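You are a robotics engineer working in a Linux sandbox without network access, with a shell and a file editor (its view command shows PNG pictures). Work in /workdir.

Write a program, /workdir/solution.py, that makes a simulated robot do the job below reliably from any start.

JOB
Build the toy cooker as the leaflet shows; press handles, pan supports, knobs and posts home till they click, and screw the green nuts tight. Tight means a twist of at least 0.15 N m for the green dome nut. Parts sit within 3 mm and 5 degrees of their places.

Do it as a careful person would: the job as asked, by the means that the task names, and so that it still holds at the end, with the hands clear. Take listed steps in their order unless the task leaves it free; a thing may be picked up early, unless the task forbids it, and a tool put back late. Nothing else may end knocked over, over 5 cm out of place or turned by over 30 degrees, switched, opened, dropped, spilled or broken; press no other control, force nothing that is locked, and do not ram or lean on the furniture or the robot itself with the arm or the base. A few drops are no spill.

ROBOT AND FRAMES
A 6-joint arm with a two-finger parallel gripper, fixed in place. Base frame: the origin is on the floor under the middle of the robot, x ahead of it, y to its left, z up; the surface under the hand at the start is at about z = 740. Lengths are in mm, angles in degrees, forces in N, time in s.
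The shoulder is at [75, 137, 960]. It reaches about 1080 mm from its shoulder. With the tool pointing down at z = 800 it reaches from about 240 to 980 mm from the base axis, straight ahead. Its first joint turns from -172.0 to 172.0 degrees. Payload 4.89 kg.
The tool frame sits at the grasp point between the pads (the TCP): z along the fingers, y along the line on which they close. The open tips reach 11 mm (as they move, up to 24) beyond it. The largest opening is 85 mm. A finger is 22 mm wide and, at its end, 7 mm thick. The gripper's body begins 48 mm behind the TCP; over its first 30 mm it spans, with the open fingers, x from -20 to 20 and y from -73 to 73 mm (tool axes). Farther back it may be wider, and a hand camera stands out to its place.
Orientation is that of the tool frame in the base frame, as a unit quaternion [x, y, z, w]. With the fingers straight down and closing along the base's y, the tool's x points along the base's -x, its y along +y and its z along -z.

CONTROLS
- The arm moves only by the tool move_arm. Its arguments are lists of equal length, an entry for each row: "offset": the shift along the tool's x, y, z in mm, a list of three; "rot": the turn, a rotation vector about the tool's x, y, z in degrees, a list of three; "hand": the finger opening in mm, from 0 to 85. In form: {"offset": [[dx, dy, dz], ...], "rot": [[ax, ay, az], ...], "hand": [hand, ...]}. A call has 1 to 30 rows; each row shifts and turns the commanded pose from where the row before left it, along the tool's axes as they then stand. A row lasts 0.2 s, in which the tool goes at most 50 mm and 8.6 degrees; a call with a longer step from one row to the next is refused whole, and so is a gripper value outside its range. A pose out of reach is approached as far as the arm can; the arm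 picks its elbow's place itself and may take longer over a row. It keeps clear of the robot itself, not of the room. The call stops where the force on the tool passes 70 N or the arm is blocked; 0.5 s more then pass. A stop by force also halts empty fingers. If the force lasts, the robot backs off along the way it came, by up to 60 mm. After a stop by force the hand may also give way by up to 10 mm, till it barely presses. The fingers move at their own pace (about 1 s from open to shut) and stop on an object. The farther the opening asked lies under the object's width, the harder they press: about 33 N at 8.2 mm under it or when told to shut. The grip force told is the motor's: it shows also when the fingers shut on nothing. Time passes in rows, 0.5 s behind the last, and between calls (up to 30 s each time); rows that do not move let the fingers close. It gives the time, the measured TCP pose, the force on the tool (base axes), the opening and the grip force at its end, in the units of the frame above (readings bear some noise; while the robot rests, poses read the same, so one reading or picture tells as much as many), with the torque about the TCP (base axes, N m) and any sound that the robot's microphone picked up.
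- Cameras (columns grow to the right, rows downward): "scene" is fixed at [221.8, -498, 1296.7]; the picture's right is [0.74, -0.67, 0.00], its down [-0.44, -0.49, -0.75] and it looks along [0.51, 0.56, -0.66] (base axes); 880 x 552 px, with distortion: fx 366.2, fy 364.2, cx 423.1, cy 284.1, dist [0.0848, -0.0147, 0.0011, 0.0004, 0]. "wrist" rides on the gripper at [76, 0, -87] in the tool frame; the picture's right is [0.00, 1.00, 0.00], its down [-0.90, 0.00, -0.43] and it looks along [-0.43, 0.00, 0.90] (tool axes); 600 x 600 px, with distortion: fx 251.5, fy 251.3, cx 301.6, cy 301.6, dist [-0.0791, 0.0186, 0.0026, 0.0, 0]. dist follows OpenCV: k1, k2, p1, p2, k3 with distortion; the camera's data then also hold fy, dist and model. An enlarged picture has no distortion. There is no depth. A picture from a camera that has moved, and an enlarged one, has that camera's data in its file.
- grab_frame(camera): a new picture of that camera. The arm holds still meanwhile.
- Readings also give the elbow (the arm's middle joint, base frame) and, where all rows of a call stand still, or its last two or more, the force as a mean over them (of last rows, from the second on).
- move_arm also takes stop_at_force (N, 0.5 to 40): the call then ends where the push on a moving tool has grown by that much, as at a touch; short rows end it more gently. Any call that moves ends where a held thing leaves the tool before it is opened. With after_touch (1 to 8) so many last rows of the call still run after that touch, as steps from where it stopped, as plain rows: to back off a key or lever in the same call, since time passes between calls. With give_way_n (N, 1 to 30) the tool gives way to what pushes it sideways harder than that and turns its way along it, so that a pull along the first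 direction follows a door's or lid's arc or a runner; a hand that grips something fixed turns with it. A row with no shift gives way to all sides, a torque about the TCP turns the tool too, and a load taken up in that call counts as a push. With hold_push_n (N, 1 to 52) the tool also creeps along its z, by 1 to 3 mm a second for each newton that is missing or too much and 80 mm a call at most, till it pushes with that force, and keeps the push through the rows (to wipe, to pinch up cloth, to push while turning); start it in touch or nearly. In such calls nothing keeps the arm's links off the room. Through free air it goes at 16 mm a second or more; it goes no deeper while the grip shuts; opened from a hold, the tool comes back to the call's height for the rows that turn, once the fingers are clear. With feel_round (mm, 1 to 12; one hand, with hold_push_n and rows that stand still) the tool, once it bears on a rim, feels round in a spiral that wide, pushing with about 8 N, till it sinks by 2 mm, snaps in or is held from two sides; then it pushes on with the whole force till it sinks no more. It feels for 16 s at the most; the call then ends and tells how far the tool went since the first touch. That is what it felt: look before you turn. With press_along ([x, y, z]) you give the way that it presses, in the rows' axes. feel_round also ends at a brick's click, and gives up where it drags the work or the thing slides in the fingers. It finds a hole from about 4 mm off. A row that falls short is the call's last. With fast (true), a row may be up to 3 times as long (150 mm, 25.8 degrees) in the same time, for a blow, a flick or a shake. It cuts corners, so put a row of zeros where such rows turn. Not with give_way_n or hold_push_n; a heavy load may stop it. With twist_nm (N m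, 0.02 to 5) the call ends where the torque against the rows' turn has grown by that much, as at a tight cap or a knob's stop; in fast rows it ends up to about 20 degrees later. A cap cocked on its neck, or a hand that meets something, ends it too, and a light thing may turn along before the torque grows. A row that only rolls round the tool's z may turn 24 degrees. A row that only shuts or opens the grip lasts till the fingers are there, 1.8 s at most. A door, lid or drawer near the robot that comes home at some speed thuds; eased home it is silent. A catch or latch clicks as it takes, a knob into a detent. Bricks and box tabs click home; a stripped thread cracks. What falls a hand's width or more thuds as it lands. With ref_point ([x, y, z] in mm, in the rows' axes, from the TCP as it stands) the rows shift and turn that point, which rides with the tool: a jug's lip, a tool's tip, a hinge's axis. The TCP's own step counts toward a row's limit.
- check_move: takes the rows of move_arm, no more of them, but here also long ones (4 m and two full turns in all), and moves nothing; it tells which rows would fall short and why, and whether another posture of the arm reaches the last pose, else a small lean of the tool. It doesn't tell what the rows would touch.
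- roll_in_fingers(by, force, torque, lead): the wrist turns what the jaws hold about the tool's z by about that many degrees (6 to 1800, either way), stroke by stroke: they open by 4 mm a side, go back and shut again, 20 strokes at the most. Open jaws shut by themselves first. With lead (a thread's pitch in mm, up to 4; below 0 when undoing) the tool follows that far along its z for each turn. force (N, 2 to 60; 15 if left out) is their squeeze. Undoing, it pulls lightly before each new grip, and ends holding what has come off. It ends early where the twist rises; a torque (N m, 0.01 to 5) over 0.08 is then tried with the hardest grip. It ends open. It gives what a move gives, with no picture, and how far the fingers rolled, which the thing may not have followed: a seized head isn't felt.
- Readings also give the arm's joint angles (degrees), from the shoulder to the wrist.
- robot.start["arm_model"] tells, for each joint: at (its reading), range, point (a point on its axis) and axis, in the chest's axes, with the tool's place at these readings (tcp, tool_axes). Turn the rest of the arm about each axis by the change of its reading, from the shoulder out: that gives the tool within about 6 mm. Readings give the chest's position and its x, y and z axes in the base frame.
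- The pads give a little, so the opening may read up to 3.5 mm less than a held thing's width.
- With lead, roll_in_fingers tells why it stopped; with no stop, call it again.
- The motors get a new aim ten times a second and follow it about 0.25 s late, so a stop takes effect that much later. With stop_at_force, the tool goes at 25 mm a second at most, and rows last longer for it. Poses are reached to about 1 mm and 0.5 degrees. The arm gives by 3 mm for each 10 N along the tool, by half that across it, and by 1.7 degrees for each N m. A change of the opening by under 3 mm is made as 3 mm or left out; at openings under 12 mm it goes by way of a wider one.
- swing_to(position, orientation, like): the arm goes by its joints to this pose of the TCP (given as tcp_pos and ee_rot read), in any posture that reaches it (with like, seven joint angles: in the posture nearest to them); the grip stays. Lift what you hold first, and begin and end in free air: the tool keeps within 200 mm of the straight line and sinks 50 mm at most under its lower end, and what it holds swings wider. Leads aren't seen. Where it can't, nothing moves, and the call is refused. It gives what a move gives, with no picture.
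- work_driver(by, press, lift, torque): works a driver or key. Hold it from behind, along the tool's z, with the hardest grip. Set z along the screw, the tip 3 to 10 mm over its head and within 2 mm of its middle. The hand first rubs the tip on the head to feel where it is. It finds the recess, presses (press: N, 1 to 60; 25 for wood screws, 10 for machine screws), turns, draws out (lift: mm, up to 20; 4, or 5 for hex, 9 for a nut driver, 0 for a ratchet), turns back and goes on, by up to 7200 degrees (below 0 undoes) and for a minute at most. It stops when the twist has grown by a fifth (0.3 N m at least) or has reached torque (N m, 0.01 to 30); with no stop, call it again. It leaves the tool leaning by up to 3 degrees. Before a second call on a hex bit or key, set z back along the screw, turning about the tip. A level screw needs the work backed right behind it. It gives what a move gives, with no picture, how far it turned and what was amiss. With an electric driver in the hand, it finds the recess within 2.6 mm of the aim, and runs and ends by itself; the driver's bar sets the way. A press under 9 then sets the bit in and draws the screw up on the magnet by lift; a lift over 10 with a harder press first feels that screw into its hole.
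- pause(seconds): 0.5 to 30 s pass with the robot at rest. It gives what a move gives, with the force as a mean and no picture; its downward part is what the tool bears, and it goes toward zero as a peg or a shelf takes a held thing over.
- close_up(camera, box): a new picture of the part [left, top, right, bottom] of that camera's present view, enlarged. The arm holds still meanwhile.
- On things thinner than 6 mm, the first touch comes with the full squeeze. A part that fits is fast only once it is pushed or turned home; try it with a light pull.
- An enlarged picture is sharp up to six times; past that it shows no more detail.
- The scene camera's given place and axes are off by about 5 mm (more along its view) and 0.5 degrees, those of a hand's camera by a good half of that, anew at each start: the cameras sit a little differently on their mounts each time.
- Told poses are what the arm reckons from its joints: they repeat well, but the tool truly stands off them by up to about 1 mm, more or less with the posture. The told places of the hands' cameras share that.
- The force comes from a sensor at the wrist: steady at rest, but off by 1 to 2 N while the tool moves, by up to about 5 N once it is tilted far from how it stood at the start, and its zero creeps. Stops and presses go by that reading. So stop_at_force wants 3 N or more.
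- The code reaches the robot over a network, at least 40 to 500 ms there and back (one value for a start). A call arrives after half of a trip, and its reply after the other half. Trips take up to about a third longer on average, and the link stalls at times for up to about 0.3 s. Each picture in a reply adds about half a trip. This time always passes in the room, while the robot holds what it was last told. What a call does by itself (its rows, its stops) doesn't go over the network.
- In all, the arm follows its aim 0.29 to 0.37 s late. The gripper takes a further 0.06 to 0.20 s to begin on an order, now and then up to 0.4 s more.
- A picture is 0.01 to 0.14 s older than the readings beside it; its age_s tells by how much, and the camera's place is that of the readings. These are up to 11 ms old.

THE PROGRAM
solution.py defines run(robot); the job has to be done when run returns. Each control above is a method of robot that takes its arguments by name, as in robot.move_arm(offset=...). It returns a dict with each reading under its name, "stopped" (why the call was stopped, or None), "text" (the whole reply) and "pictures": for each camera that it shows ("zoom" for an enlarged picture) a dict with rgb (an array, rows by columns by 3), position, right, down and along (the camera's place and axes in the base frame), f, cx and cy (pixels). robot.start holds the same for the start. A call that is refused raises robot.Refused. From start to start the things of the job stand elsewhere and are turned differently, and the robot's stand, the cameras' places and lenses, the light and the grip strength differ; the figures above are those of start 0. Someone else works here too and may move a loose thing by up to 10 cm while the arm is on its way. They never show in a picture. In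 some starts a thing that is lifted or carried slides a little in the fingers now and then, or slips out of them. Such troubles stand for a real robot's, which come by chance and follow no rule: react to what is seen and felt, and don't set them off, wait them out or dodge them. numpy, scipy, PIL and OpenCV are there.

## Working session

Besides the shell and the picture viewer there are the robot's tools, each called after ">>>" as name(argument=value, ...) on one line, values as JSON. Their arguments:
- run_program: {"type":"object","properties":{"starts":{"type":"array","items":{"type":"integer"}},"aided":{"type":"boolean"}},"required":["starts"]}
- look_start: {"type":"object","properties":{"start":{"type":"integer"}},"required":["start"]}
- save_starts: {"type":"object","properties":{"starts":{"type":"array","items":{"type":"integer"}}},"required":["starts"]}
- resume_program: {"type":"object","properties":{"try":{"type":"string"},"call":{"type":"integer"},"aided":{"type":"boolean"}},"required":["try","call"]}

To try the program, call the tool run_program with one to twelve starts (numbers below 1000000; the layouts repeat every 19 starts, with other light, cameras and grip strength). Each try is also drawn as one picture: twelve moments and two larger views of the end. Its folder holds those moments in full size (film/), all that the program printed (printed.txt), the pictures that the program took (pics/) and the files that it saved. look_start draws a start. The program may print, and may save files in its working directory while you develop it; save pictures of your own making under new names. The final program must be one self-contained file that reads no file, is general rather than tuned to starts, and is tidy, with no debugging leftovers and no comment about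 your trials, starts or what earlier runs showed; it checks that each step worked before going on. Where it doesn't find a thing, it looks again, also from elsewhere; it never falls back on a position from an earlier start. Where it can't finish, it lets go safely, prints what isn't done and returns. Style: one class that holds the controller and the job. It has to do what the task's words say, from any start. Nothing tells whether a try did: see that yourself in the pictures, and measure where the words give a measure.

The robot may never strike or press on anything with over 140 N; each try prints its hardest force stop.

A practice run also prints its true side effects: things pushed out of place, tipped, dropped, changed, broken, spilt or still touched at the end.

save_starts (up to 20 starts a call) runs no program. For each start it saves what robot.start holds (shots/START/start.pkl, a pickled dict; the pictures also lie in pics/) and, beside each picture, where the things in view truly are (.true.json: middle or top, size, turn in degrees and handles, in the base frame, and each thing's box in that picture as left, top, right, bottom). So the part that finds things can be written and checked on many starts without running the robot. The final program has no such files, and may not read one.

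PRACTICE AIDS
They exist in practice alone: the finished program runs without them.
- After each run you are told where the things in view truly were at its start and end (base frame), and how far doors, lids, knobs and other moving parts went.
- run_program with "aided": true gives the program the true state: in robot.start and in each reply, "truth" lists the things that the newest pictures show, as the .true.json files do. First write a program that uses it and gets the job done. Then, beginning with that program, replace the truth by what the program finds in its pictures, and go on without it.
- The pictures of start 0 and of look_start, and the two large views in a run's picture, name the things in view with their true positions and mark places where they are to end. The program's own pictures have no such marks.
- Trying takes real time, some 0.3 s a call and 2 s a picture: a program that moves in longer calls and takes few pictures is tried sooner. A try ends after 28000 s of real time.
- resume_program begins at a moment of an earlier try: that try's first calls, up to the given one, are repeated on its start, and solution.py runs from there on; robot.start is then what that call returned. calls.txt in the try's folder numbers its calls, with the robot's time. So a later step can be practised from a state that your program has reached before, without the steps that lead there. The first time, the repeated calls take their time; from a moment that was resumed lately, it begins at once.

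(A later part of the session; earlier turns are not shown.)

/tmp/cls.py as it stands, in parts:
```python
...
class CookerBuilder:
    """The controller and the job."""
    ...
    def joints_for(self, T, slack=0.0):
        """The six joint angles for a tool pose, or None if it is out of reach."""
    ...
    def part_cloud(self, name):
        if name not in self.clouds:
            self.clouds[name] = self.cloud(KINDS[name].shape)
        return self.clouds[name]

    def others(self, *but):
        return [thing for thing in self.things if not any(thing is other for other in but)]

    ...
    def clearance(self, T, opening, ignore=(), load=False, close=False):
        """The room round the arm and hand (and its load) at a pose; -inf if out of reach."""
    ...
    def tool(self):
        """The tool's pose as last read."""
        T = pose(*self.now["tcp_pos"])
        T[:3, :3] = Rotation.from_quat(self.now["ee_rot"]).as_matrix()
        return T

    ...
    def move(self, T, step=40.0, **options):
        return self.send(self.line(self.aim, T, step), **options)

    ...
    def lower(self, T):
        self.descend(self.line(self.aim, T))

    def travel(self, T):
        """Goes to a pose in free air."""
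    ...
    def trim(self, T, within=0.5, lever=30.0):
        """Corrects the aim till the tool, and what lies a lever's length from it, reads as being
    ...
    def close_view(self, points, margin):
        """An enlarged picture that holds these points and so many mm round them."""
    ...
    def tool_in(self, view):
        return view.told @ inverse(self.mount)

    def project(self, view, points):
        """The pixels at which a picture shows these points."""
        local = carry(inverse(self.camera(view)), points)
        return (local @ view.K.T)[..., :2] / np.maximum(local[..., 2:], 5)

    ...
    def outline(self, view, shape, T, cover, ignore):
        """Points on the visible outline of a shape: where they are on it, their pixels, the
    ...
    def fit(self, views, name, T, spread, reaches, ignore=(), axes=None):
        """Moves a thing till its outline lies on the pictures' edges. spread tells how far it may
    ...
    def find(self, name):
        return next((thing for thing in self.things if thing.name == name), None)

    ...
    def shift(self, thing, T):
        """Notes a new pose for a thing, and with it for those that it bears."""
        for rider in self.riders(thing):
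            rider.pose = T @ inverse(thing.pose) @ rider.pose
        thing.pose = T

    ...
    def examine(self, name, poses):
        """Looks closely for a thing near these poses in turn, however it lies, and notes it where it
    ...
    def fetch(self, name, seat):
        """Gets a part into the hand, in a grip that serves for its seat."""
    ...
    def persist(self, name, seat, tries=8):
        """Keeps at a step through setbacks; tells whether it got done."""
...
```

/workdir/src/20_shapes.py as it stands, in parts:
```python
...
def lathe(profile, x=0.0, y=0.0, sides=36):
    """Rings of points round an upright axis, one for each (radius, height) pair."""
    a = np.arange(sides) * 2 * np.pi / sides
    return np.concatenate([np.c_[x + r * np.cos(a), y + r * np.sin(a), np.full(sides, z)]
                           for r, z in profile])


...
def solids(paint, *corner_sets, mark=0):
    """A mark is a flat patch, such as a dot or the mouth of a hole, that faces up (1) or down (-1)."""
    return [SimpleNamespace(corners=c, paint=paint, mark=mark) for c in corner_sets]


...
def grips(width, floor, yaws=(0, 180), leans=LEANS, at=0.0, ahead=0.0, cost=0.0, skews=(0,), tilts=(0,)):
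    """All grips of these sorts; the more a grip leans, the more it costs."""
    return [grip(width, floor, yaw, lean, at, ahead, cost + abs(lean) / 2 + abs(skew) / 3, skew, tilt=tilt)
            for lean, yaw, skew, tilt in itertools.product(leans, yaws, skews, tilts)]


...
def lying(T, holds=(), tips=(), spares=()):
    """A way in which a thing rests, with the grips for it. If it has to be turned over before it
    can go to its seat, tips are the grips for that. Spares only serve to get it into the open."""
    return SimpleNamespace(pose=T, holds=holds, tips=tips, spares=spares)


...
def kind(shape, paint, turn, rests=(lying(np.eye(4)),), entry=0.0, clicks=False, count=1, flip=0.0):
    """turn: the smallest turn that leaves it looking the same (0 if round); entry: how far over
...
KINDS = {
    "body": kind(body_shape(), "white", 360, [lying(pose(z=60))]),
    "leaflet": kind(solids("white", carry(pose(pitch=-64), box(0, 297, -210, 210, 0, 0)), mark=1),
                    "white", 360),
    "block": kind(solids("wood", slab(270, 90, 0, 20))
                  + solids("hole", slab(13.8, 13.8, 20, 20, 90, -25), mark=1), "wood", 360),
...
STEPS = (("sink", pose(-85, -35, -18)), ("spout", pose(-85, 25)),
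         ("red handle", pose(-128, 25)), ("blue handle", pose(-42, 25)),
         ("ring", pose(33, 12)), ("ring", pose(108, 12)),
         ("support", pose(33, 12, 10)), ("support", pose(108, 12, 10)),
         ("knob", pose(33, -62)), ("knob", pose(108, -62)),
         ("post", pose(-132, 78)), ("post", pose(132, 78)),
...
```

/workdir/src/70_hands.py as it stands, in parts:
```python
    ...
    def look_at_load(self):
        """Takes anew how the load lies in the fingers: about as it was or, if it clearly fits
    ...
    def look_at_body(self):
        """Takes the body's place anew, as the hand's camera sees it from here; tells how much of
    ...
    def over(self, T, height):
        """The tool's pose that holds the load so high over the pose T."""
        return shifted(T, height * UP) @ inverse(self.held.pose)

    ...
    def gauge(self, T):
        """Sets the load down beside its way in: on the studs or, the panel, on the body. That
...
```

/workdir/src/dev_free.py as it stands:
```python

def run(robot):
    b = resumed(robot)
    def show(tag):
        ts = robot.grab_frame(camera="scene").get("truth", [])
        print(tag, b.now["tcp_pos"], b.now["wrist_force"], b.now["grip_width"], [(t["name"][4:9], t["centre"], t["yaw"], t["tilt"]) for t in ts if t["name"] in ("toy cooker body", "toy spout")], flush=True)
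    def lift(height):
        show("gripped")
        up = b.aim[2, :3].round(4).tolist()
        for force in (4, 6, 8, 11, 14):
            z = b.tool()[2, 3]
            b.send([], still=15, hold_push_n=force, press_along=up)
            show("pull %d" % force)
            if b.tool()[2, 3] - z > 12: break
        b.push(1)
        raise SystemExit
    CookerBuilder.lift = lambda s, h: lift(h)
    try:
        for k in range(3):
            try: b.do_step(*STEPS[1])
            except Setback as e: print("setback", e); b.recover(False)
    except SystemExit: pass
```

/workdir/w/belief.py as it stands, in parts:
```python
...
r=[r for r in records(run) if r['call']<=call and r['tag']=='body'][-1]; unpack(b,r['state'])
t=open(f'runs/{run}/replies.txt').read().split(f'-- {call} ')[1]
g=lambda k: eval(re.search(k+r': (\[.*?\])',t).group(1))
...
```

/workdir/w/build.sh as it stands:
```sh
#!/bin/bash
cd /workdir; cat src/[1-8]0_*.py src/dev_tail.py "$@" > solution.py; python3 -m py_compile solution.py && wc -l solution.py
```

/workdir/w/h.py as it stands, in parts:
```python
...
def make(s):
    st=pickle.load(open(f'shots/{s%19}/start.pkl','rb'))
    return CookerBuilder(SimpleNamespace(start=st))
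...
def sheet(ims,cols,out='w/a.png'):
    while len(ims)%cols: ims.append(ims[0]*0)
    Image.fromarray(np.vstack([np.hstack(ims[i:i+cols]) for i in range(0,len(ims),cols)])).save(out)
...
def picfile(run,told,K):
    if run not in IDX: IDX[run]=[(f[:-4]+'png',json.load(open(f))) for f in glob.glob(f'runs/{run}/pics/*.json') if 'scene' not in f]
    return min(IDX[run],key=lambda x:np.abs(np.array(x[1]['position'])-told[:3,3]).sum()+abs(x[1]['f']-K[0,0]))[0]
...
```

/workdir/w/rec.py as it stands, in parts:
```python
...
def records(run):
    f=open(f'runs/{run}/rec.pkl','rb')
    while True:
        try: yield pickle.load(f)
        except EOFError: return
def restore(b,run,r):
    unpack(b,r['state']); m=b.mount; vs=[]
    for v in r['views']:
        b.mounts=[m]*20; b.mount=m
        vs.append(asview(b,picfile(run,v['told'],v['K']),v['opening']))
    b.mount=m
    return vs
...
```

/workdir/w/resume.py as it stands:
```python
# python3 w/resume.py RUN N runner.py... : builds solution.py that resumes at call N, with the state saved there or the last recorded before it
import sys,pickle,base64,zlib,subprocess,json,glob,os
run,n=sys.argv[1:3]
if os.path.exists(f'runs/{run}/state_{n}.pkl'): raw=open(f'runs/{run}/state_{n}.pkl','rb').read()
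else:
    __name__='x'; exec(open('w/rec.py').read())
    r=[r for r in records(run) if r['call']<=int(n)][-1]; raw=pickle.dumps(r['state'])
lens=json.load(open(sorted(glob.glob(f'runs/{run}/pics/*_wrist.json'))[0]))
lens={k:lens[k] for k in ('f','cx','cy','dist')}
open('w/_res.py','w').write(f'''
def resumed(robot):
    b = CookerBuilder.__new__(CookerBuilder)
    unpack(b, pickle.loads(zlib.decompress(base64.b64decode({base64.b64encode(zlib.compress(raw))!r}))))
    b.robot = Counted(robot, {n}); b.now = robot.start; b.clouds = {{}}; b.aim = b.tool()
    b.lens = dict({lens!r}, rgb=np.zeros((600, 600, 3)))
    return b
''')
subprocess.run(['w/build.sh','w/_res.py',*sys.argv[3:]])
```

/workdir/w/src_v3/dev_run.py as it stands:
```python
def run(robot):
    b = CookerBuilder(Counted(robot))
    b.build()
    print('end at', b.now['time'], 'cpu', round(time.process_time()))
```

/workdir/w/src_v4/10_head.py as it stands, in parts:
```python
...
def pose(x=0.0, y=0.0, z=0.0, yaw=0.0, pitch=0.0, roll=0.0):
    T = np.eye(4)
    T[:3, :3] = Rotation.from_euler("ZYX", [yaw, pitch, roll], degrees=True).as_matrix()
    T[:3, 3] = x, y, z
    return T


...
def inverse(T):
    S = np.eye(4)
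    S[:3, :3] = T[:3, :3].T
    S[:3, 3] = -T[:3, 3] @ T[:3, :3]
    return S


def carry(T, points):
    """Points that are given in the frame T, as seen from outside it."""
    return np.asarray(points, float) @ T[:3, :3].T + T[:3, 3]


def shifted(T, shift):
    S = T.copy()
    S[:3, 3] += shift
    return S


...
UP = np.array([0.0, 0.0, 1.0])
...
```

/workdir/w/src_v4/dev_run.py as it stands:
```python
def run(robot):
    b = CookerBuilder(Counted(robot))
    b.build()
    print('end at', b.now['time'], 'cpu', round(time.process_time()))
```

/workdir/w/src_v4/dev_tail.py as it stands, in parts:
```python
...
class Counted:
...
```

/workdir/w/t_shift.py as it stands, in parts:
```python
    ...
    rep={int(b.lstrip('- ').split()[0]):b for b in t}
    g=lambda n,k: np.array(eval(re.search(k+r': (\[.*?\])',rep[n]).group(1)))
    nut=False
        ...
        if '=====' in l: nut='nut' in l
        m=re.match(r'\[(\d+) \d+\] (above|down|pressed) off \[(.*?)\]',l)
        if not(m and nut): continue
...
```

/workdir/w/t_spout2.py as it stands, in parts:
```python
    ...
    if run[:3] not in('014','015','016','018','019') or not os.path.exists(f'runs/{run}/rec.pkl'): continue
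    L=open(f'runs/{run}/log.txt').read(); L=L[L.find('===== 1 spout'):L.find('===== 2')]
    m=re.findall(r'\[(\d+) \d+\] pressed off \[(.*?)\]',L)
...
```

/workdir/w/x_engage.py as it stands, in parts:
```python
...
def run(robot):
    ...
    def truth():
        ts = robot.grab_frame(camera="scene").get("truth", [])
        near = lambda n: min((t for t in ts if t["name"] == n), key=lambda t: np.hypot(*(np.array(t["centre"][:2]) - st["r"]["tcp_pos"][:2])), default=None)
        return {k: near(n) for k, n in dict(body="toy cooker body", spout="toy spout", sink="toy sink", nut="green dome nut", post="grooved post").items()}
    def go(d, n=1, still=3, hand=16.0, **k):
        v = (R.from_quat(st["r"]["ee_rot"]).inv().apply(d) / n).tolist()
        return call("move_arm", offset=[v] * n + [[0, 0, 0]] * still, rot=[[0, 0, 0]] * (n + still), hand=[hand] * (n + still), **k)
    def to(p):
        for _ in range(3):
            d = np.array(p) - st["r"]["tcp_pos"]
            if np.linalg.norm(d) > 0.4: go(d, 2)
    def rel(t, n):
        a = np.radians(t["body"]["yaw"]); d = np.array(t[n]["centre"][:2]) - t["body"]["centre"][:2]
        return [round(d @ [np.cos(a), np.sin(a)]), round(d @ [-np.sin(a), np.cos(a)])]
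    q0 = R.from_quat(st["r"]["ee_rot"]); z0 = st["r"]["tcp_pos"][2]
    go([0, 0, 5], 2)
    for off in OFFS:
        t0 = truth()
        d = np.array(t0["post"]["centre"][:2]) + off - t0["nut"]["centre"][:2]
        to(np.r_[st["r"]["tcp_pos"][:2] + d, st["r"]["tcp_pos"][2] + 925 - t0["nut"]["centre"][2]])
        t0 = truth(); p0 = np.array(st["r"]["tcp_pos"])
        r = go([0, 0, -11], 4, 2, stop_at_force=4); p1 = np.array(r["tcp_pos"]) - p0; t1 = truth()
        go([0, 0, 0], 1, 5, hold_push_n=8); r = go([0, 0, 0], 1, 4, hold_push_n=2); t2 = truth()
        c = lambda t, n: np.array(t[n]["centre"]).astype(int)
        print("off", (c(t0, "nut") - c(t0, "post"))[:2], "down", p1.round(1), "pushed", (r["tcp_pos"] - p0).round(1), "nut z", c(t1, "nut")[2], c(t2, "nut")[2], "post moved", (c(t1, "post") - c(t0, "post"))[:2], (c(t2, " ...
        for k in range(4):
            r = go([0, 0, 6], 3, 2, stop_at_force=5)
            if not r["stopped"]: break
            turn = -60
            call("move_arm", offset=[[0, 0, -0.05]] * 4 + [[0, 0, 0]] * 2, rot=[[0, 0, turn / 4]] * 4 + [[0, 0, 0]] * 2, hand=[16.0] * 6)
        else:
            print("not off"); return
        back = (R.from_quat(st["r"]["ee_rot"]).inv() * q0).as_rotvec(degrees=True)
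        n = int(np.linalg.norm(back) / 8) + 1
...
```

```bash
cd /workdir && sed -n '/^def spout_shape/,/^def /p' src/20_shapes.py | head -14; sed -n '/^def grip(/,/^def round_rests/p' src/20_shapes.py; grep -n "found" runs/040_start134/log.txt | cut -c1-200
```

```text
def spout_shape():
    quarter = np.linspace(0, np.pi / 2, 4)
    path = np.array([(0, 0, 29)]
                    + [(0, -13 * (1 - np.cos(a)), 40 + 13 * np.sin(a)) for a in quarter]
                    + [(0, -26.3 - 8 * np.sin(a), 45 + 8 * np.cos(a)) for a in quarter])
    return (solids("wood", slab(11.5, 11.5, -15, 0))
            + solids("steel", lathe([(10.3, 0), (10.8, 0.5), (10.8, 3), (9.3, 8)]),
                     lathe([(9.3, 1), (9.3, 29), (8.3, 30)]),
                     lathe([(4.9, 36.7), (4.9, 45)], y=-34.3), *tube(path, 5.2)))


PEGS = solids("wood", *[lathe([(4, 0), (4, 8.6), (2.7, 10)], x, y, 16)
                        for x, y in ((-128, 25), (-42, 25), (33, -62), (108, -62))],
              *[lathe(profile, x, 12, 20) for x in (33, 108)
def grip(width, floor, yaw, lean=0.0, at=0.0, ahead=0.0, cost=0.0, skew=0.0, turn=0.0, tilt=0.0):
    """A way to hold a thing that lies on a level face. The tool leans about the line on which the
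    fingers close, with the pads' lowest corner at the height floor, at a place along the thing's
    x and so far ahead of it. If the fingers come askew (approach), they swing the thing into line
    (pose) as they close. turn is how far the thing is turned over before it is laid down. A thing
    that is round about its x also lets the tool tilt about that."""
    side = np.sign(lean)
    T = (pose(z=width / 2, roll=tilt)
         @ pose(ahead + side * 11 * (1 - abs(lean) / 45), 0, floor - width / 2, pitch=180 + lean)
         @ pose(11 * side, 0, -finger_tip(width - 2)))
    span = (width + 22 * abs(np.sin(np.radians(skew)))) / np.cos(np.radians(skew))
    return SimpleNamespace(pose=pose(at, yaw=yaw) @ T, approach=pose(at, yaw=yaw + skew) @ T,
                           width=width, ajar=min(max(span + 14, 24), 85), lean=lean, skew=skew,
                           turn=turn * side, cost=cost)


LEANS = (0, -12, 12, -21, 21, -28, 28, -34, 34, -42, 42)
ANY_YAW = range(0, 360, 15)


def grips(width, floor, yaws=(0, 180), leans=LEANS, at=0.0, ahead=0.0, cost=0.0, skews=(0,), tilts=(0,)):
    """All grips of these sorts; the more a grip leans, the more it costs."""
    return [grip(width, floor, yaw, lean, at, ahead, cost + abs(lean) / 2 + abs(skew) / 3, skew, tilt=tilt)
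            for lean, yaw, skew, tilt in itertools.product(leans, yaws, skews, tilts)]


def tipping(width, reach, yaws=(0,), floor=2.0):
    """Grips for turning a thing over by a right angle. The fingers point, up to reach, toward the
    side that is to go down, and lean the other way when it is down."""
    found = []
    for side, lean, cost in ((1, 45, 0), (1, 52, 1), (-1, 45, 1), (-1, 36, 2), (1, 58, 3)):
        ahead = 22 * np.cos(np.radians(lean)) - reach - 11 * (1 - lean / 45)
        found += [grip(width, floor, yaw + 90 * (side + 1), side * lean, 0, side * ahead, cost, turn=90)
                  for yaw in yaws]
    return found


def toppling(width, floor, yaws, turn):
    """Grips for turning a thing so far past its edge that it sinks onto its other face."""
    return [grip(width, floor, yaw, lean, turn=turn) for lean in (-48, 61) for yaw in yaws]


def cramped(holds):
    """The same grips for tight places: less open, off the thing's middle and higher up."""
    found = []
    for hold, ahead, up in itertools.product(holds, (0, -6, 6), (0, 6)):
        level = np.cross(hold.pose[:3, 1], UP)
        T = shifted(hold.pose, ahead * level + up * UP)
        if not hold.skew:
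            found.append(SimpleNamespace(**dict(vars(hold), pose=T, approach=T, ajar=hold.width + 8,
                                                cost=hold.cost / 3 + abs(ahead) / 2 + up / 2)))
    return found


def lying(T, holds=(), tips=(), spares=()):
    """A way in which a thing rests, with the grips for it. If it has to be turned over before it
    can go to its seat, tips are the grips for that. Spares only serve to get it into the open."""
    return SimpleNamespace(pose=T, holds=holds, tips=tips, spares=spares)


def round_rests(radius, height, flat=True):
8:[548 1441] found spout [585.97 -17.36 800.83] rest 0 tilt 92.9 z 61.1 share 0.85 body False
```

```bash
cd /workdir && python3 - <<'EOF'
s=open('/workdir/src/dev_free.py').read()
s=s.replace("def run(robot):\n","def run(robot):\n    KINDS['spout'].rests.append(lying(np.eye(4), grips(18.6, 13, (90, 270))))\n")
open('/workdir/src/dev_free.py','w').write(s)
EOF
python3 w/resume.py 033_start134 501 src/dev_free.py
```

```text
2103 solution.py
```

>>> resume_program(try="033_start134", call=501, aided=true)

```text
start 134: the program ran to its end; ended at 1741 s after 139 calls; force stops 0; side effects: none; picture: runs/041_start134/film.png
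truly, at the start (base frame, mm): toy cooker body middle [660.0, 30.0, 779.0], turned 61.0 degrees; toy sink middle [743.0, 262.0, 756.0], turned -175.0 degrees; toy spout middle [767.0, -523.0, 748.0], turned 130.0 degrees; toy hob ring middle [876.0, 168.0, 745.0], turned 151.0 degrees; toy hob ring middle [701.0, 362.0, 745.0], turned 87.0 degrees; tiled back panel middle [748.0, -199.0, 788.0], turned -4.0 degrees; blue top rail middle [812.0, 503.0, 745.0], turned -10.0 degrees; red tap handle middle [553.0, -448.0, 749.0], turned 136.0 degrees; blue tap handle middle [860.0, 405.0, 749.0], turned 99.0 degrees; toy pan support middle [925.0, -340.0, 746.0], turned 49.0 degrees; toy cooker knob middle [933.0, 287.0, 749.0], turned -51.0 degrees; grooved post middle [745.0, -249.0, 807.0], turned -94.0 degrees; green dome nut middle [804.0, -452.0, 752.0], turned -175.0 degrees; toy pan support middle [665.0, -348.0, 746.0], turned 156.0 degrees; toy cooker knob middle [549.0, 374.0, 749.0], turned 73.0 degrees; grooved post middle [655.0, -242.0, 807.0], turned -94.0 degrees
truly, at the end (base frame, mm): toy cooker body middle [658.0, 32.0, 779.0], turned 60.0 degrees; toy sink middle [645.0, -60.0, 798.0], turned -120.0 degrees; toy spout middle [597.0, -26.0, 824.0], turned 57.0 degrees; toy hob ring middle [700.0, 131.0, 805.0], turned -180.0 degrees; toy hob ring middle [663.0, 66.0, 805.0], turned 74.0 degrees; tiled back panel middle [590.0, 70.0, 844.0], turned 60.0 degrees; blue top rail middle [590.0, 69.0, 895.0], turned 60.0 degrees; red tap handle middle [573.0, -67.0, 809.0], turned -149.0 degrees; blue tap handle middle [615.0, 8.0, 809.0], turned 10.0 degrees; toy pan support middle [701.0, 131.0, 817.0], turned 60.0 degrees; toy cooker knob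 middle [728.0, 30.0, 809.0], turned -83.0 degrees; grooved post middle [525.0, -45.0, 846.0], turned 61.0 degrees; green dome nut middle [525.0, -45.0, 913.0], turned 178.0 degrees; toy pan support middle [664.0, 66.0, 817.0], turned 150.0 degrees; toy cooker knob middle [765.0, 95.0, 809.0], turned 44.0 degrees; grooved post middle [655.0, 185.0, 846.0], turned 60.0 degrees
setback the spout has left its seat
setback the spout is not in sight
setback the spout is not in sight
```

```bash
cd /workdir && grep -n "seek\|examine\|found" runs/041_start134/log.txt | cut -c1-230 | head -8; grep -n "seek\|examine" runs/040_start134/log.txt | cut -c1-230
```

```text
5:[525 1366] seek spout [(0.75, [530.0, -630.0, 740.0]), (0.67, [886.0, -628.0, 740.0]), (0.67, [582.0, -628.0, 740.0]), (0.61, [717.0, 140.0, 800.0]), (0.55, [763.0, 126.0, 800.0]), (0.54, [667.0, 34.0, 800.0]), (0.4, [593.0, -30
6:[535 1400] examine spout 17 [(0.11, -623, 0.39), (0.11, -634, 0.42), (0.16, -647, -0.45), (0.13, -666, 0.33)]
7:[549 1460] examine spout 23 [(0.07, -254, 0.88), (0.08, -266, 0.87), (0.24, -279, -0.89), (0.17, -295, 0.99)]
8:[559 1499] examine spout 18 [(0.14, -576, 0.01), (0.11, -600, -0.03), (0.06, -627, -0.18), (0.09, -640, -0.15)]
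9:[572 1538] examine spout 17 [(0.28, -124, -0.05), (0.2, -170, -0.02), (0.13, -178, -0.92), (0.18, -314, 0.3)]
10:[582 1564] examine spout 17 [(0.0, 0, -0.69), (0.0, -27, -0.76), (0.33, -37, 0.61), (0.23, -56, -0.2)]
14:[596 1598] seek spout [(0.73, [896.0, 626.0, 740.0]), (0.53, [767.0, 80.0, 800.0]), (0.53, [731.0, 130.0, 800.0]), (0.52, [667.0, 148.0, 800.0])]
15:[608 1637] examine spout 17 [(0.11, -248, -0.91), (0.13, -249, -0.9), (0.06, -257, 0.92), (0.06, -257, 0.89)]
5:[525 1368] seek spout [(0.53, [689.0, 84.0, 811.0]), (0.53, [583.0, -18.0, 811.0]), (0.48, [601.0, 20.0, 811.0]), (0.4, [593.0, -30.0, 800.0])]
6:[537 1400] examine spout 61 [(0.2, -138, -0.94), (0.27, -150, 0.25), (0.24, -151, -0.93), (0.25, -156, 0.16)]
7:[548 1441] examine spout 57 [(0.88, 431, 1.0), (0.88, 430, 1.0), (0.46, -4, 0.98), (0.31, -41, 0.74)]
```

```bash
cd /workdir && python3 - <<'EOF'
s=open('/workdir/src/dev_free.py').read()
s=s.replace("    try:\n        for k","    t = b.find('spout'); b.things = b.others(t); b.examine('spout', [shifted(t.pose, np.array([-8., 12, 0]))])\n    try:\n        for k").replace("range(3)","range(1)")
open('/workdir/src/dev_free.py','w').write(s)
EOF
python3 w/resume.py 033_start134 501 src/dev_free.py
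```

```text
2104 solution.py
```

>>> resume_program(try="033_start134", call=501, aided=true)

```text
start 134: the program ran to its end; ended at 1393 s after 31 calls; force stops 0; side effects: tc tap is still touched; picture: runs/042_start134/film.png
truly, at the start (base frame, mm): toy cooker body middle [660.0, 30.0, 779.0], turned 61.0 degrees; toy sink middle [743.0, 262.0, 756.0], turned -175.0 degrees; toy spout middle [767.0, -523.0, 748.0], turned 130.0 degrees; toy hob ring middle [876.0, 168.0, 745.0], turned 151.0 degrees; toy hob ring middle [701.0, 362.0, 745.0], turned 87.0 degrees; tiled back panel middle [748.0, -199.0, 788.0], turned -4.0 degrees; blue top rail middle [812.0, 503.0, 745.0], turned -10.0 degrees; red tap handle middle [553.0, -448.0, 749.0], turned 136.0 degrees; blue tap handle middle [860.0, 405.0, 749.0], turned 99.0 degrees; toy pan support middle [925.0, -340.0, 746.0], turned 49.0 degrees; toy cooker knob middle [933.0, 287.0, 749.0], turned -51.0 degrees; grooved post middle [745.0, -249.0, 807.0], turned -94.0 degrees; green dome nut middle [804.0, -452.0, 752.0], turned -175.0 degrees; toy pan support middle [665.0, -348.0, 746.0], turned 156.0 degrees; toy cooker knob middle [549.0, 374.0, 749.0], turned 73.0 degrees; grooved post middle [655.0, -242.0, 807.0], turned -94.0 degrees
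truly, at the end (base frame, mm): toy cooker body middle [658.0, 32.0, 779.0], turned 60.0 degrees; toy sink middle [645.0, -60.0, 798.0], turned -120.0 degrees; toy spout middle [597.0, -26.0, 824.0], turned 57.0 degrees; toy hob ring middle [700.0, 131.0, 805.0], turned -180.0 degrees; toy hob ring middle [663.0, 66.0, 805.0], turned 74.0 degrees; tiled back panel middle [590.0, 70.0, 844.0], turned 60.0 degrees; blue top rail middle [590.0, 69.0, 895.0], turned 60.0 degrees; red tap handle middle [573.0, -67.0, 809.0], turned -149.0 degrees; blue tap handle middle [615.0, 7.0, 809.0], turned 10.0 degrees; toy pan support middle [701.0, 131.0, 817.0], turned 60.0 degrees; toy cooker knob middle [728.0, 30.0, 809.0], turned -83.0 degrees; grooved post middle [525.0, -45.0, 846.0], turned 61.0 degrees; green dome nut middle [525.0, -45.0, 913.0], turned 178.0 degrees; toy pan support middle [664.0, 66.0, 817.0], turned 150.0 degrees; toy cooker knob middle [765.0, 95.0, 809.0], turned 44.0 degrees; parts block middle [747.0, -224.0, 750.0], turned -94.0 degrees
gripped [585.3, -17.6, 845.1] [-0.6, -1.2, -0.3] 18.9 [('cooke', [658.0, 32.0, 779.0], 60.0, 0), ('spout', [597.0, -26.0, 824.0], 57.0, 4)]
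pull 4 [585.2, -17.6, 845.1] [0.7, -1.2, -4.4] 18.9 [('cooke', [658.0, 32.0, 779.0], 60.0, 0), ('spout', [597.0, -25.0, 824.0], 57.0, 4)]
pull 6 [585.2, -17.5, 845.2] [0.1, -1.4, -4.7] 18.9 [('cooke', [658.0, 32.0, 779.0], 60.0, 0), ('spout', [597.0, -25.0, 824.0], 57.0, 4)]
pull 8 [585.4, -17.7, 845.4] [-0.9, -0.7, -8.4] 18.9 [('cooke', [658.0, 32.0, 779.0], 60.0, 0), ('spout', [597.0, -26.0, 824.0], 57.0, 4)]
pull 11 [585.2, -17.7, 845.5] [0.7, -2.2, -10.9] 18.9 [('cooke', [658.0, 32.0, 779.0], 60.0, 0), ('spout', [597.0, -26.0, 824.0], 57.0, 4)]
pull 14 [585.1, -17.6, 845.5] [0.5, -1.0, -13.9] 18.9 [('cooke', [658.0, 32.0, 779.0], 60.0, 0), ('spout', [597.0, -25.0, 824.0], 57.0, 4)]
```

```bash
cd /workdir && python3 - <<'EOF'
s=open('/workdir/w/x_engage.py').read()
a=s.index("    for off in OFFS:"); b=s.index("        for k in range(4):")
s=s[:a]+'''    rng = np.random.default_rng(1); log = []
    for i in range(COUNT):
        t0 = truth(); a = np.radians(t0["body"]["yaw"])
        if np.hypot(*(np.array(rel(t0, "spout")) - [-85, 10])) > 5:
            print("JUMP after", i, rel(t0, "spout"), log[-1]); break
        off = SIZE * (-1) ** i * np.array([-np.sin(a), np.cos(a)]) + rng.normal(0, 0.3, 2)
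        d = np.array(t0["post"]["centre"][:2]) + off - t0["nut"]["centre"][:2]
        to(np.r_[st["r"]["tcp_pos"][:2] + d, st["r"]["tcp_pos"][2] + 925 - t0["nut"]["centre"][2]])
        p0 = np.array(st["r"]["tcp_pos"])
        r = go([0, 0, -11], 4, 2, stop_at_force=4); z1 = r["tcp_pos"][2]
        go([0, 0, 0], 1, 5, hold_push_n=8); r = go([0, 0, 0], 1, 4, hold_push_n=2)
        log.append([*off.round(1), round(z1 - r["tcp_pos"][2], 1), round(float(np.hypot(*(r["tcp_pos"] - p0)[:2])), 1), round(r["tcp_pos"][2] - p0[2], 1)])
'''+s[b:]+'''    log = np.array(log); eng = log[:, 4] < -5.3
    print(len(log), "tries, engaged", eng.sum(), "by push", (log[:, 2] > 1).sum(), "mean pull", log[eng, 3].mean().round(2), "body", t0["body"]["centre"])
'''
open('/workdir/w/x_engage2.py','w').write(s)
EOF
(cat w/x_engage2.py; echo 'COUNT=150; SIZE=1.7') > solution.py; python3 -m py_compile solution.py
```

```text
(no output)
```

>>> resume_program(try="033_start134", call=437, aided=true)

```text
start 134: the program ran to its end; ended at 1191 s after 182 calls; force stops 0; side effects: tc nut0 is still touched; picture: runs/043_start134/film.png
truly, at the start (base frame, mm): toy cooker body middle [660.0, 30.0, 779.0], turned 61.0 degrees; toy sink middle [743.0, 262.0, 756.0], turned -175.0 degrees; toy spout middle [767.0, -523.0, 748.0], turned 130.0 degrees; toy hob ring middle [876.0, 168.0, 745.0], turned 151.0 degrees; toy hob ring middle [701.0, 362.0, 745.0], turned 87.0 degrees; tiled back panel middle [748.0, -199.0, 788.0], turned -4.0 degrees; blue top rail middle [812.0, 503.0, 745.0], turned -10.0 degrees; red tap handle middle [553.0, -448.0, 749.0], turned 136.0 degrees; blue tap handle middle [860.0, 405.0, 749.0], turned 99.0 degrees; toy pan support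 middle [925.0, -340.0, 746.0], turned 49.0 degrees; toy cooker knob middle [933.0, 287.0, 749.0], turned -51.0 degrees; grooved post middle [745.0, -249.0, 807.0], turned -94.0 degrees; green dome nut middle [804.0, -452.0, 752.0], turned -175.0 degrees; toy pan support middle [665.0, -348.0, 746.0], turned 156.0 degrees; toy cooker knob middle [549.0, 374.0, 749.0], turned 73.0 degrees; grooved post middle [655.0, -242.0, 807.0], turned -94.0 degrees
truly, at the end (base frame, mm): toy cooker body middle [659.0, 32.0, 779.0], turned 60.0 degrees; toy sink middle [647.0, -58.0, 798.0], turned -120.0 degrees; toy spout middle [629.0, -40.0, 822.0], turned 63.0 degrees; toy hob ring middle [703.0, 132.0, 805.0], turned -179.0 degrees; toy hob ring middle [665.0, 67.0, 805.0], turned 74.0 degrees; tiled back panel middle [592.0, 72.0, 844.0], turned 60.0 degrees; blue top rail middle [592.0, 71.0, 895.0], turned 60.0 degrees; red tap handle middle [573.0, -66.0, 809.0], turned -150.0 degrees; blue tap handle middle [616.0, 9.0, 809.0], turned 10.0 degrees; toy pan support middle [702.0, 132.0, 817.0], turned 60.0 degrees; toy cooker knob middle [729.0, 30.0, 809.0], turned -83.0 degrees; grooved post middle [525.0, -43.0, 846.0], turned 60.0 degrees; green dome nut middle [525.0, -42.0, 925.0], turned -43.0 degrees; toy pan support middle [665.0, 67.0, 817.0], turned 150.0 degrees; toy cooker knob middle [766.0, 95.0, 809.0], turned 43.0 degrees; grooved post middle [657.0, 186.0, 846.0], turned 60.0 degrees
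JUMP after 17 [-77, -10] [np.float64(-1.6), np.float64(1.5), 2.3, 1.1, np.float64(-6.7)]
17 tries, engaged 15 by push 3 mean pull 0.8 body [659.0, 32.0, 779.0]
```

```bash
cd /workdir
w/build.sh src/dev_run.py >/dev/null; cat w/rec.py; sed -n '/def cover/,/def maskers/p' src/40_vision.py
```

```text
# python3 w/rec.py RUNS tags names|calls [cols size] : overlays of the recorded fits
exec(open('w/h.py').read())
def records(run):
    f=open(f'runs/{run}/rec.pkl','rb')
    while True:
        try: yield pickle.load(f)
        except EOFError: return
def restore(b,run,r):
    unpack(b,r['state']); m=b.mount; vs=[]
    for v in r['views']:
        b.mounts=[m]*20; b.mount=m
        vs.append(asview(b,picfile(run,v['told'],v['K']),v['opening']))
    b.mount=m
    return vs
def own(b,r):
    return [t for t in b.things if t.name==r['name'] and apart(t.pose,r['before'])[0]<9]
if __name__=='__main__':
    b=make(0); ims=[]; size=int(sys.argv[5]) if len(sys.argv)>5 else 400
    for run in sys.argv[1].split(','):
      for r in records(run):
        if (sys.argv[2]=='all' or r['tag'] in sys.argv[2].split(',')) and (sys.argv[3]=='all' or r['name'].split()[-1] in sys.argv[3].split(',') or str(r['call']) in sys.argv[3].split(',')):
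          for v in restore(b,run,r):
            im=overlay(b,v,r['name'],r['after'],size,ignore=own(b,r),load=r['tag']!='load')
            cv2.putText(im,f"{run[4:]} {r['call']} {r['tag']}",(4,16),0,.5,(0,255,255),1); ims.append(im)
    print(len(ims)); cols=int(sys.argv[4]) if len(sys.argv)>4 else 4
    sheet(ims[:cols*(1500//size)],cols)
    def cover(self, view, bodies=(), load=True):
        """The pixels that the hand, its load and these (pose, shape) pairs may fill."""
        tool = self.tool_in(view)
        bodies = [(tool, hand_shape(view.opening)[:6]), *bodies]
        if load and view.load:
            bodies.append((tool @ view.load.pose, KINDS[view.load.name].shape))
        mask = np.max([self.silhouette(view, T, shape) for T, shape in bodies], axis=0)
        grow = 2 * int(view.K[0, 0] / 250 + 1) + 1
        return (cv2.dilate(mask, np.ones((grow, grow), np.uint8)) > 0) | view.seams

    def mask_seams(self, view):
        """Keeps the edges of the body and of what it bears from being taken for a steel part's."""
        body = self.find("body")
        rims = solids("white", slab(300, 190, 0, 0), slab(82.8, 55.9, -18, -18, -85, -35))
        shapes = [(body.pose, rims)] + [(t.pose, KINDS[t.name].shape) for t in [body, *self.riders(body)]]
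        view.seams = np.any([self.silhouette(view, T, shape, seam=4.5) for T, shape in shapes], axis=0)

    def maskers(self, paint, z, ignore=()):
```

```bash
cd /workdir && cat > w/t_stud.py <<'EOF'
__name__='x'; exec(open('w/rec.py').read()); __name__='__main__'
import re
KINDS['stud']=kind(solids("stud", lathe([(3, 0), (3, 7.2), (2.2, 8)])), "stud", 0, count=0)
b=make(0); CookerBuilder.debug=lambda s,*a: None
ims=[]; out=[]
for run in sorted(sum((glob.glob('runs/'+p) for p in sys.argv[1:]),[])):
    run=run[5:]; L=open(f'runs/{run}/log.txt').read().split('\n'); ev=[]; nut=False
    for l in L:
        if '=====' in l: nut='nut' in l
        m=re.match(r'\[(\d+) \d+\] (above|down|pressed) off \[(.*?)\]',l)
        if m and nut: ev.append((int(m.group(1)),m.group(2),np.array(m.group(3).split(),float)))
    t=open(f'runs/{run}/replies.txt').read().split('\n-- '); rep={int(x.lstrip('- ').split()[0]):x for x in t}
    g=lambda n,k: np.array(eval(re.search(k+r': (\[.*?\])',rep[n]).group(1)))
    rs=[r for r in records(run) if r['state']['held'] and r['state']['held']['name']=='nut']
    for k,(n,w,v) in enumerate(ev):
        if w!='above' or ev[k+2][1]!='pressed': continue
        r=[r for r in rs if r['tag']=='body' and r['call']<n][-1]; rl=[r for r in rs if r['tag']=='load' and r['call']<n][-1]
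        view=restore(b,run,r)[0]; view.load=b.held; body=r['after']; b.shift(b.find('body'),body)
        T=min((body@s for nm,s in STEPS if nm=='nut'),key=lambda T:np.linalg.norm(T[:2,3]-g(n,'tcp_pos')[:2]))
        ign=[t for t in b.things if t.name in('post','rail')]
        f=b.fit([view],'stud',T,[1.5,1.5,0,0,0,0],(2.5,1.5,0.8),ign)
        Rt=Rotation.from_quat(g(n,'ee_rot')).inv()
        d=Rt.apply(f.pose[:3,3]-T[:3,3]); pull=Rt.apply(g(ev[k+2][0],'tcp_pos')-g(n,'tcp_pos'))
        miss=Rt.apply(g(n,'tcp_pos')+Rt.inv().apply(carry(inverse(b.tool_in(restore(b,run,rl)[0]))@rl['after'],[0,0,0]))-T[:3,3])
        out.append([*d[:2],*miss[:2],*pull[:2],ev[k+1][2][2],f.share,f.points])
        if run[-3:] in('102','134') or ev[k+1][2][2]>6.8: print(run,n,np.round(out[-1],2))
        if len(ims)<8 and len(out)%5==1:
            uv=b.project(view,carry(f.pose,[[0,0,4]]))[0]; im=np.array(Image.open(picfile(run,view.told,view.K)).convert('RGB'))
            x,y=uv.astype(int)-16; c=cv2.resize(im[y:y+32,x:x+32],(256,256),interpolation=cv2.INTER_CUBIC)
            b.mount=b.mount; _,p,_,_=b.outline(view,KINDS['stud'].shape,f.pose,np.zeros((600,600),bool),b.things)
            for q in p: cv2.circle(c,tuple((((q-[x,y])+.5)*8).astype(int).tolist()),2,(255,0,0),-1)
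            ims.append(c)
o=np.array(out); np.save('w/stud.npy',o); print(len(o),'mean',o.mean(0).round(2),'\nsd',o.std(0).round(2))
for i in (0,1): print('corr',np.corrcoef(o[:,i]-o[:,2+i],o[:,4+i])[0,1].round(2),'without stud',np.corrcoef(-o[:,2+i],o[:,4+i])[0,1].round(2),'fit',np.polyfit(o[:,i]-o[:,2+i],o[:,4+i],1).round(2))
sheet(ims,4)
EOF
timeout 550 python3 w/t_stud.py '029_*' '033_*' 2>&1 | tail -22
```

```text
029_start102 432 [ 0.    0.   -0.06 -0.3  -0.42  0.57  6.    0.    6.  ]
029_start102 483 [ 0.    0.   -0.73  0.33 -0.54  0.1   6.3   0.    5.  ]
029_start103 491 [ 0.    0.    0.3   0.01  0.02 -0.    8.2   0.    7.  ]
033_start134 436 [ 0.    0.   -0.    0.14 -0.26  0.85  7.5   0.    5.  ]
033_start134 475 [ 0.    0.    0.3   0.52 -0.53 -0.04  6.1   0.    6.  ]
48 mean [ 0.    0.    0.02  0.02 -0.35  0.16  6.07  0.    5.48] 
sd [0.   0.   0.27 0.25 0.26 0.33 0.42 0.   0.94]
corr 0.22 without stud 0.22 fit [ 0.21 -0.35]
corr 0.5 without stud 0.5 fit [0.65 0.17]
```

View /workdir/w/a.png

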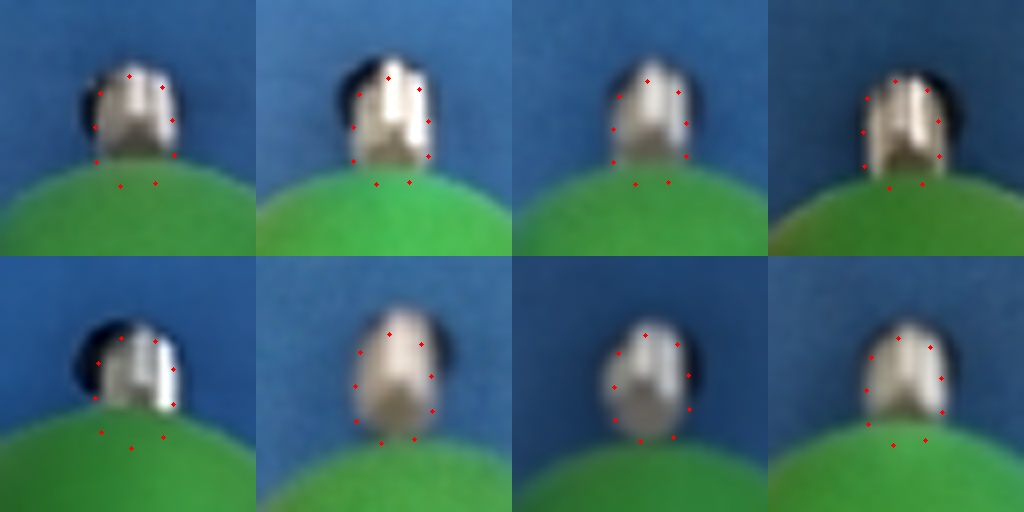

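```bash
cd /workdir && cat > src/dev_stud.py <<'EOF'

def run(robot):
    b = CookerBuilder(Counted(robot)); out = []
    for i in (10, 11, 13): b.persist(*STEPS[i])
    for j in (14, 15):
        seat = STEPS[j][1]
        if not b.held: b.fetch("nut", seat)
        body = b.find("body")
        for yaw in range(0, 360, 72):
            try:
                place = seat @ pose(yaw=yaw + 36 * (j - 14))
                S = b.over(body.pose @ place, 32)
                if b.joints_for(S) is None or abs(b.joints_for(S)[5]) > 150 or b.clearance(b.over(body.pose @ place, 6), 40) < 3: continue
                b.travel(S); b.look_at_load(); b.look_at_body()
                T = body.pose @ place
                b.gauge(T)
                b.lower(b.over(shifted(T, -20 * b.aim[:3, 0]), 13))
                view = b.close_view(np.r_[carry(T, [[0, 0, 4]]), carry(b.tool() @ b.held.pose, b.part_cloud("nut"))], 8)
                b.record("stud", [view], "nut", T, b.tool() @ b.held.pose)
                n = b.robot.n
                above = b.over(T, 12); b.move(above); b.trim(above)
                ts = robot.grab_frame(camera="scene")["truth"] + robot.grab_frame(camera="wrist")["truth"]
                near = lambda name: np.array(min((t["centre"] for t in ts if t["name"] == name), key=lambda c: np.hypot(*(c[:2] - T[:2, 3]))))
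                R = b.tool()[:3, :3]
                true = (near("grooved post") - near("green dome nut")) * [1, 1, 0] @ R
                told = (T[:3, 3] - (b.tool() @ b.held.pose)[:3, 3]) * [1, 1, 0] @ R
                out.append((n, true[:2], told[:2], near("green dome nut")[2] - (b.tool() @ b.held.pose)[2, 3]))
                b.move(shifted(b.aim, 25 * UP))
            except Setback as e:
                b.debug("setback", e)
                if not b.held: break
    pickle.dump(out, open("stud.pkl", "wb"))
    print(len(out), np.mean([t - s for _, t, s, _ in out], 0))
EOF
w/build.sh src/dev_stud.py
```

```text
2106 solution.py
```

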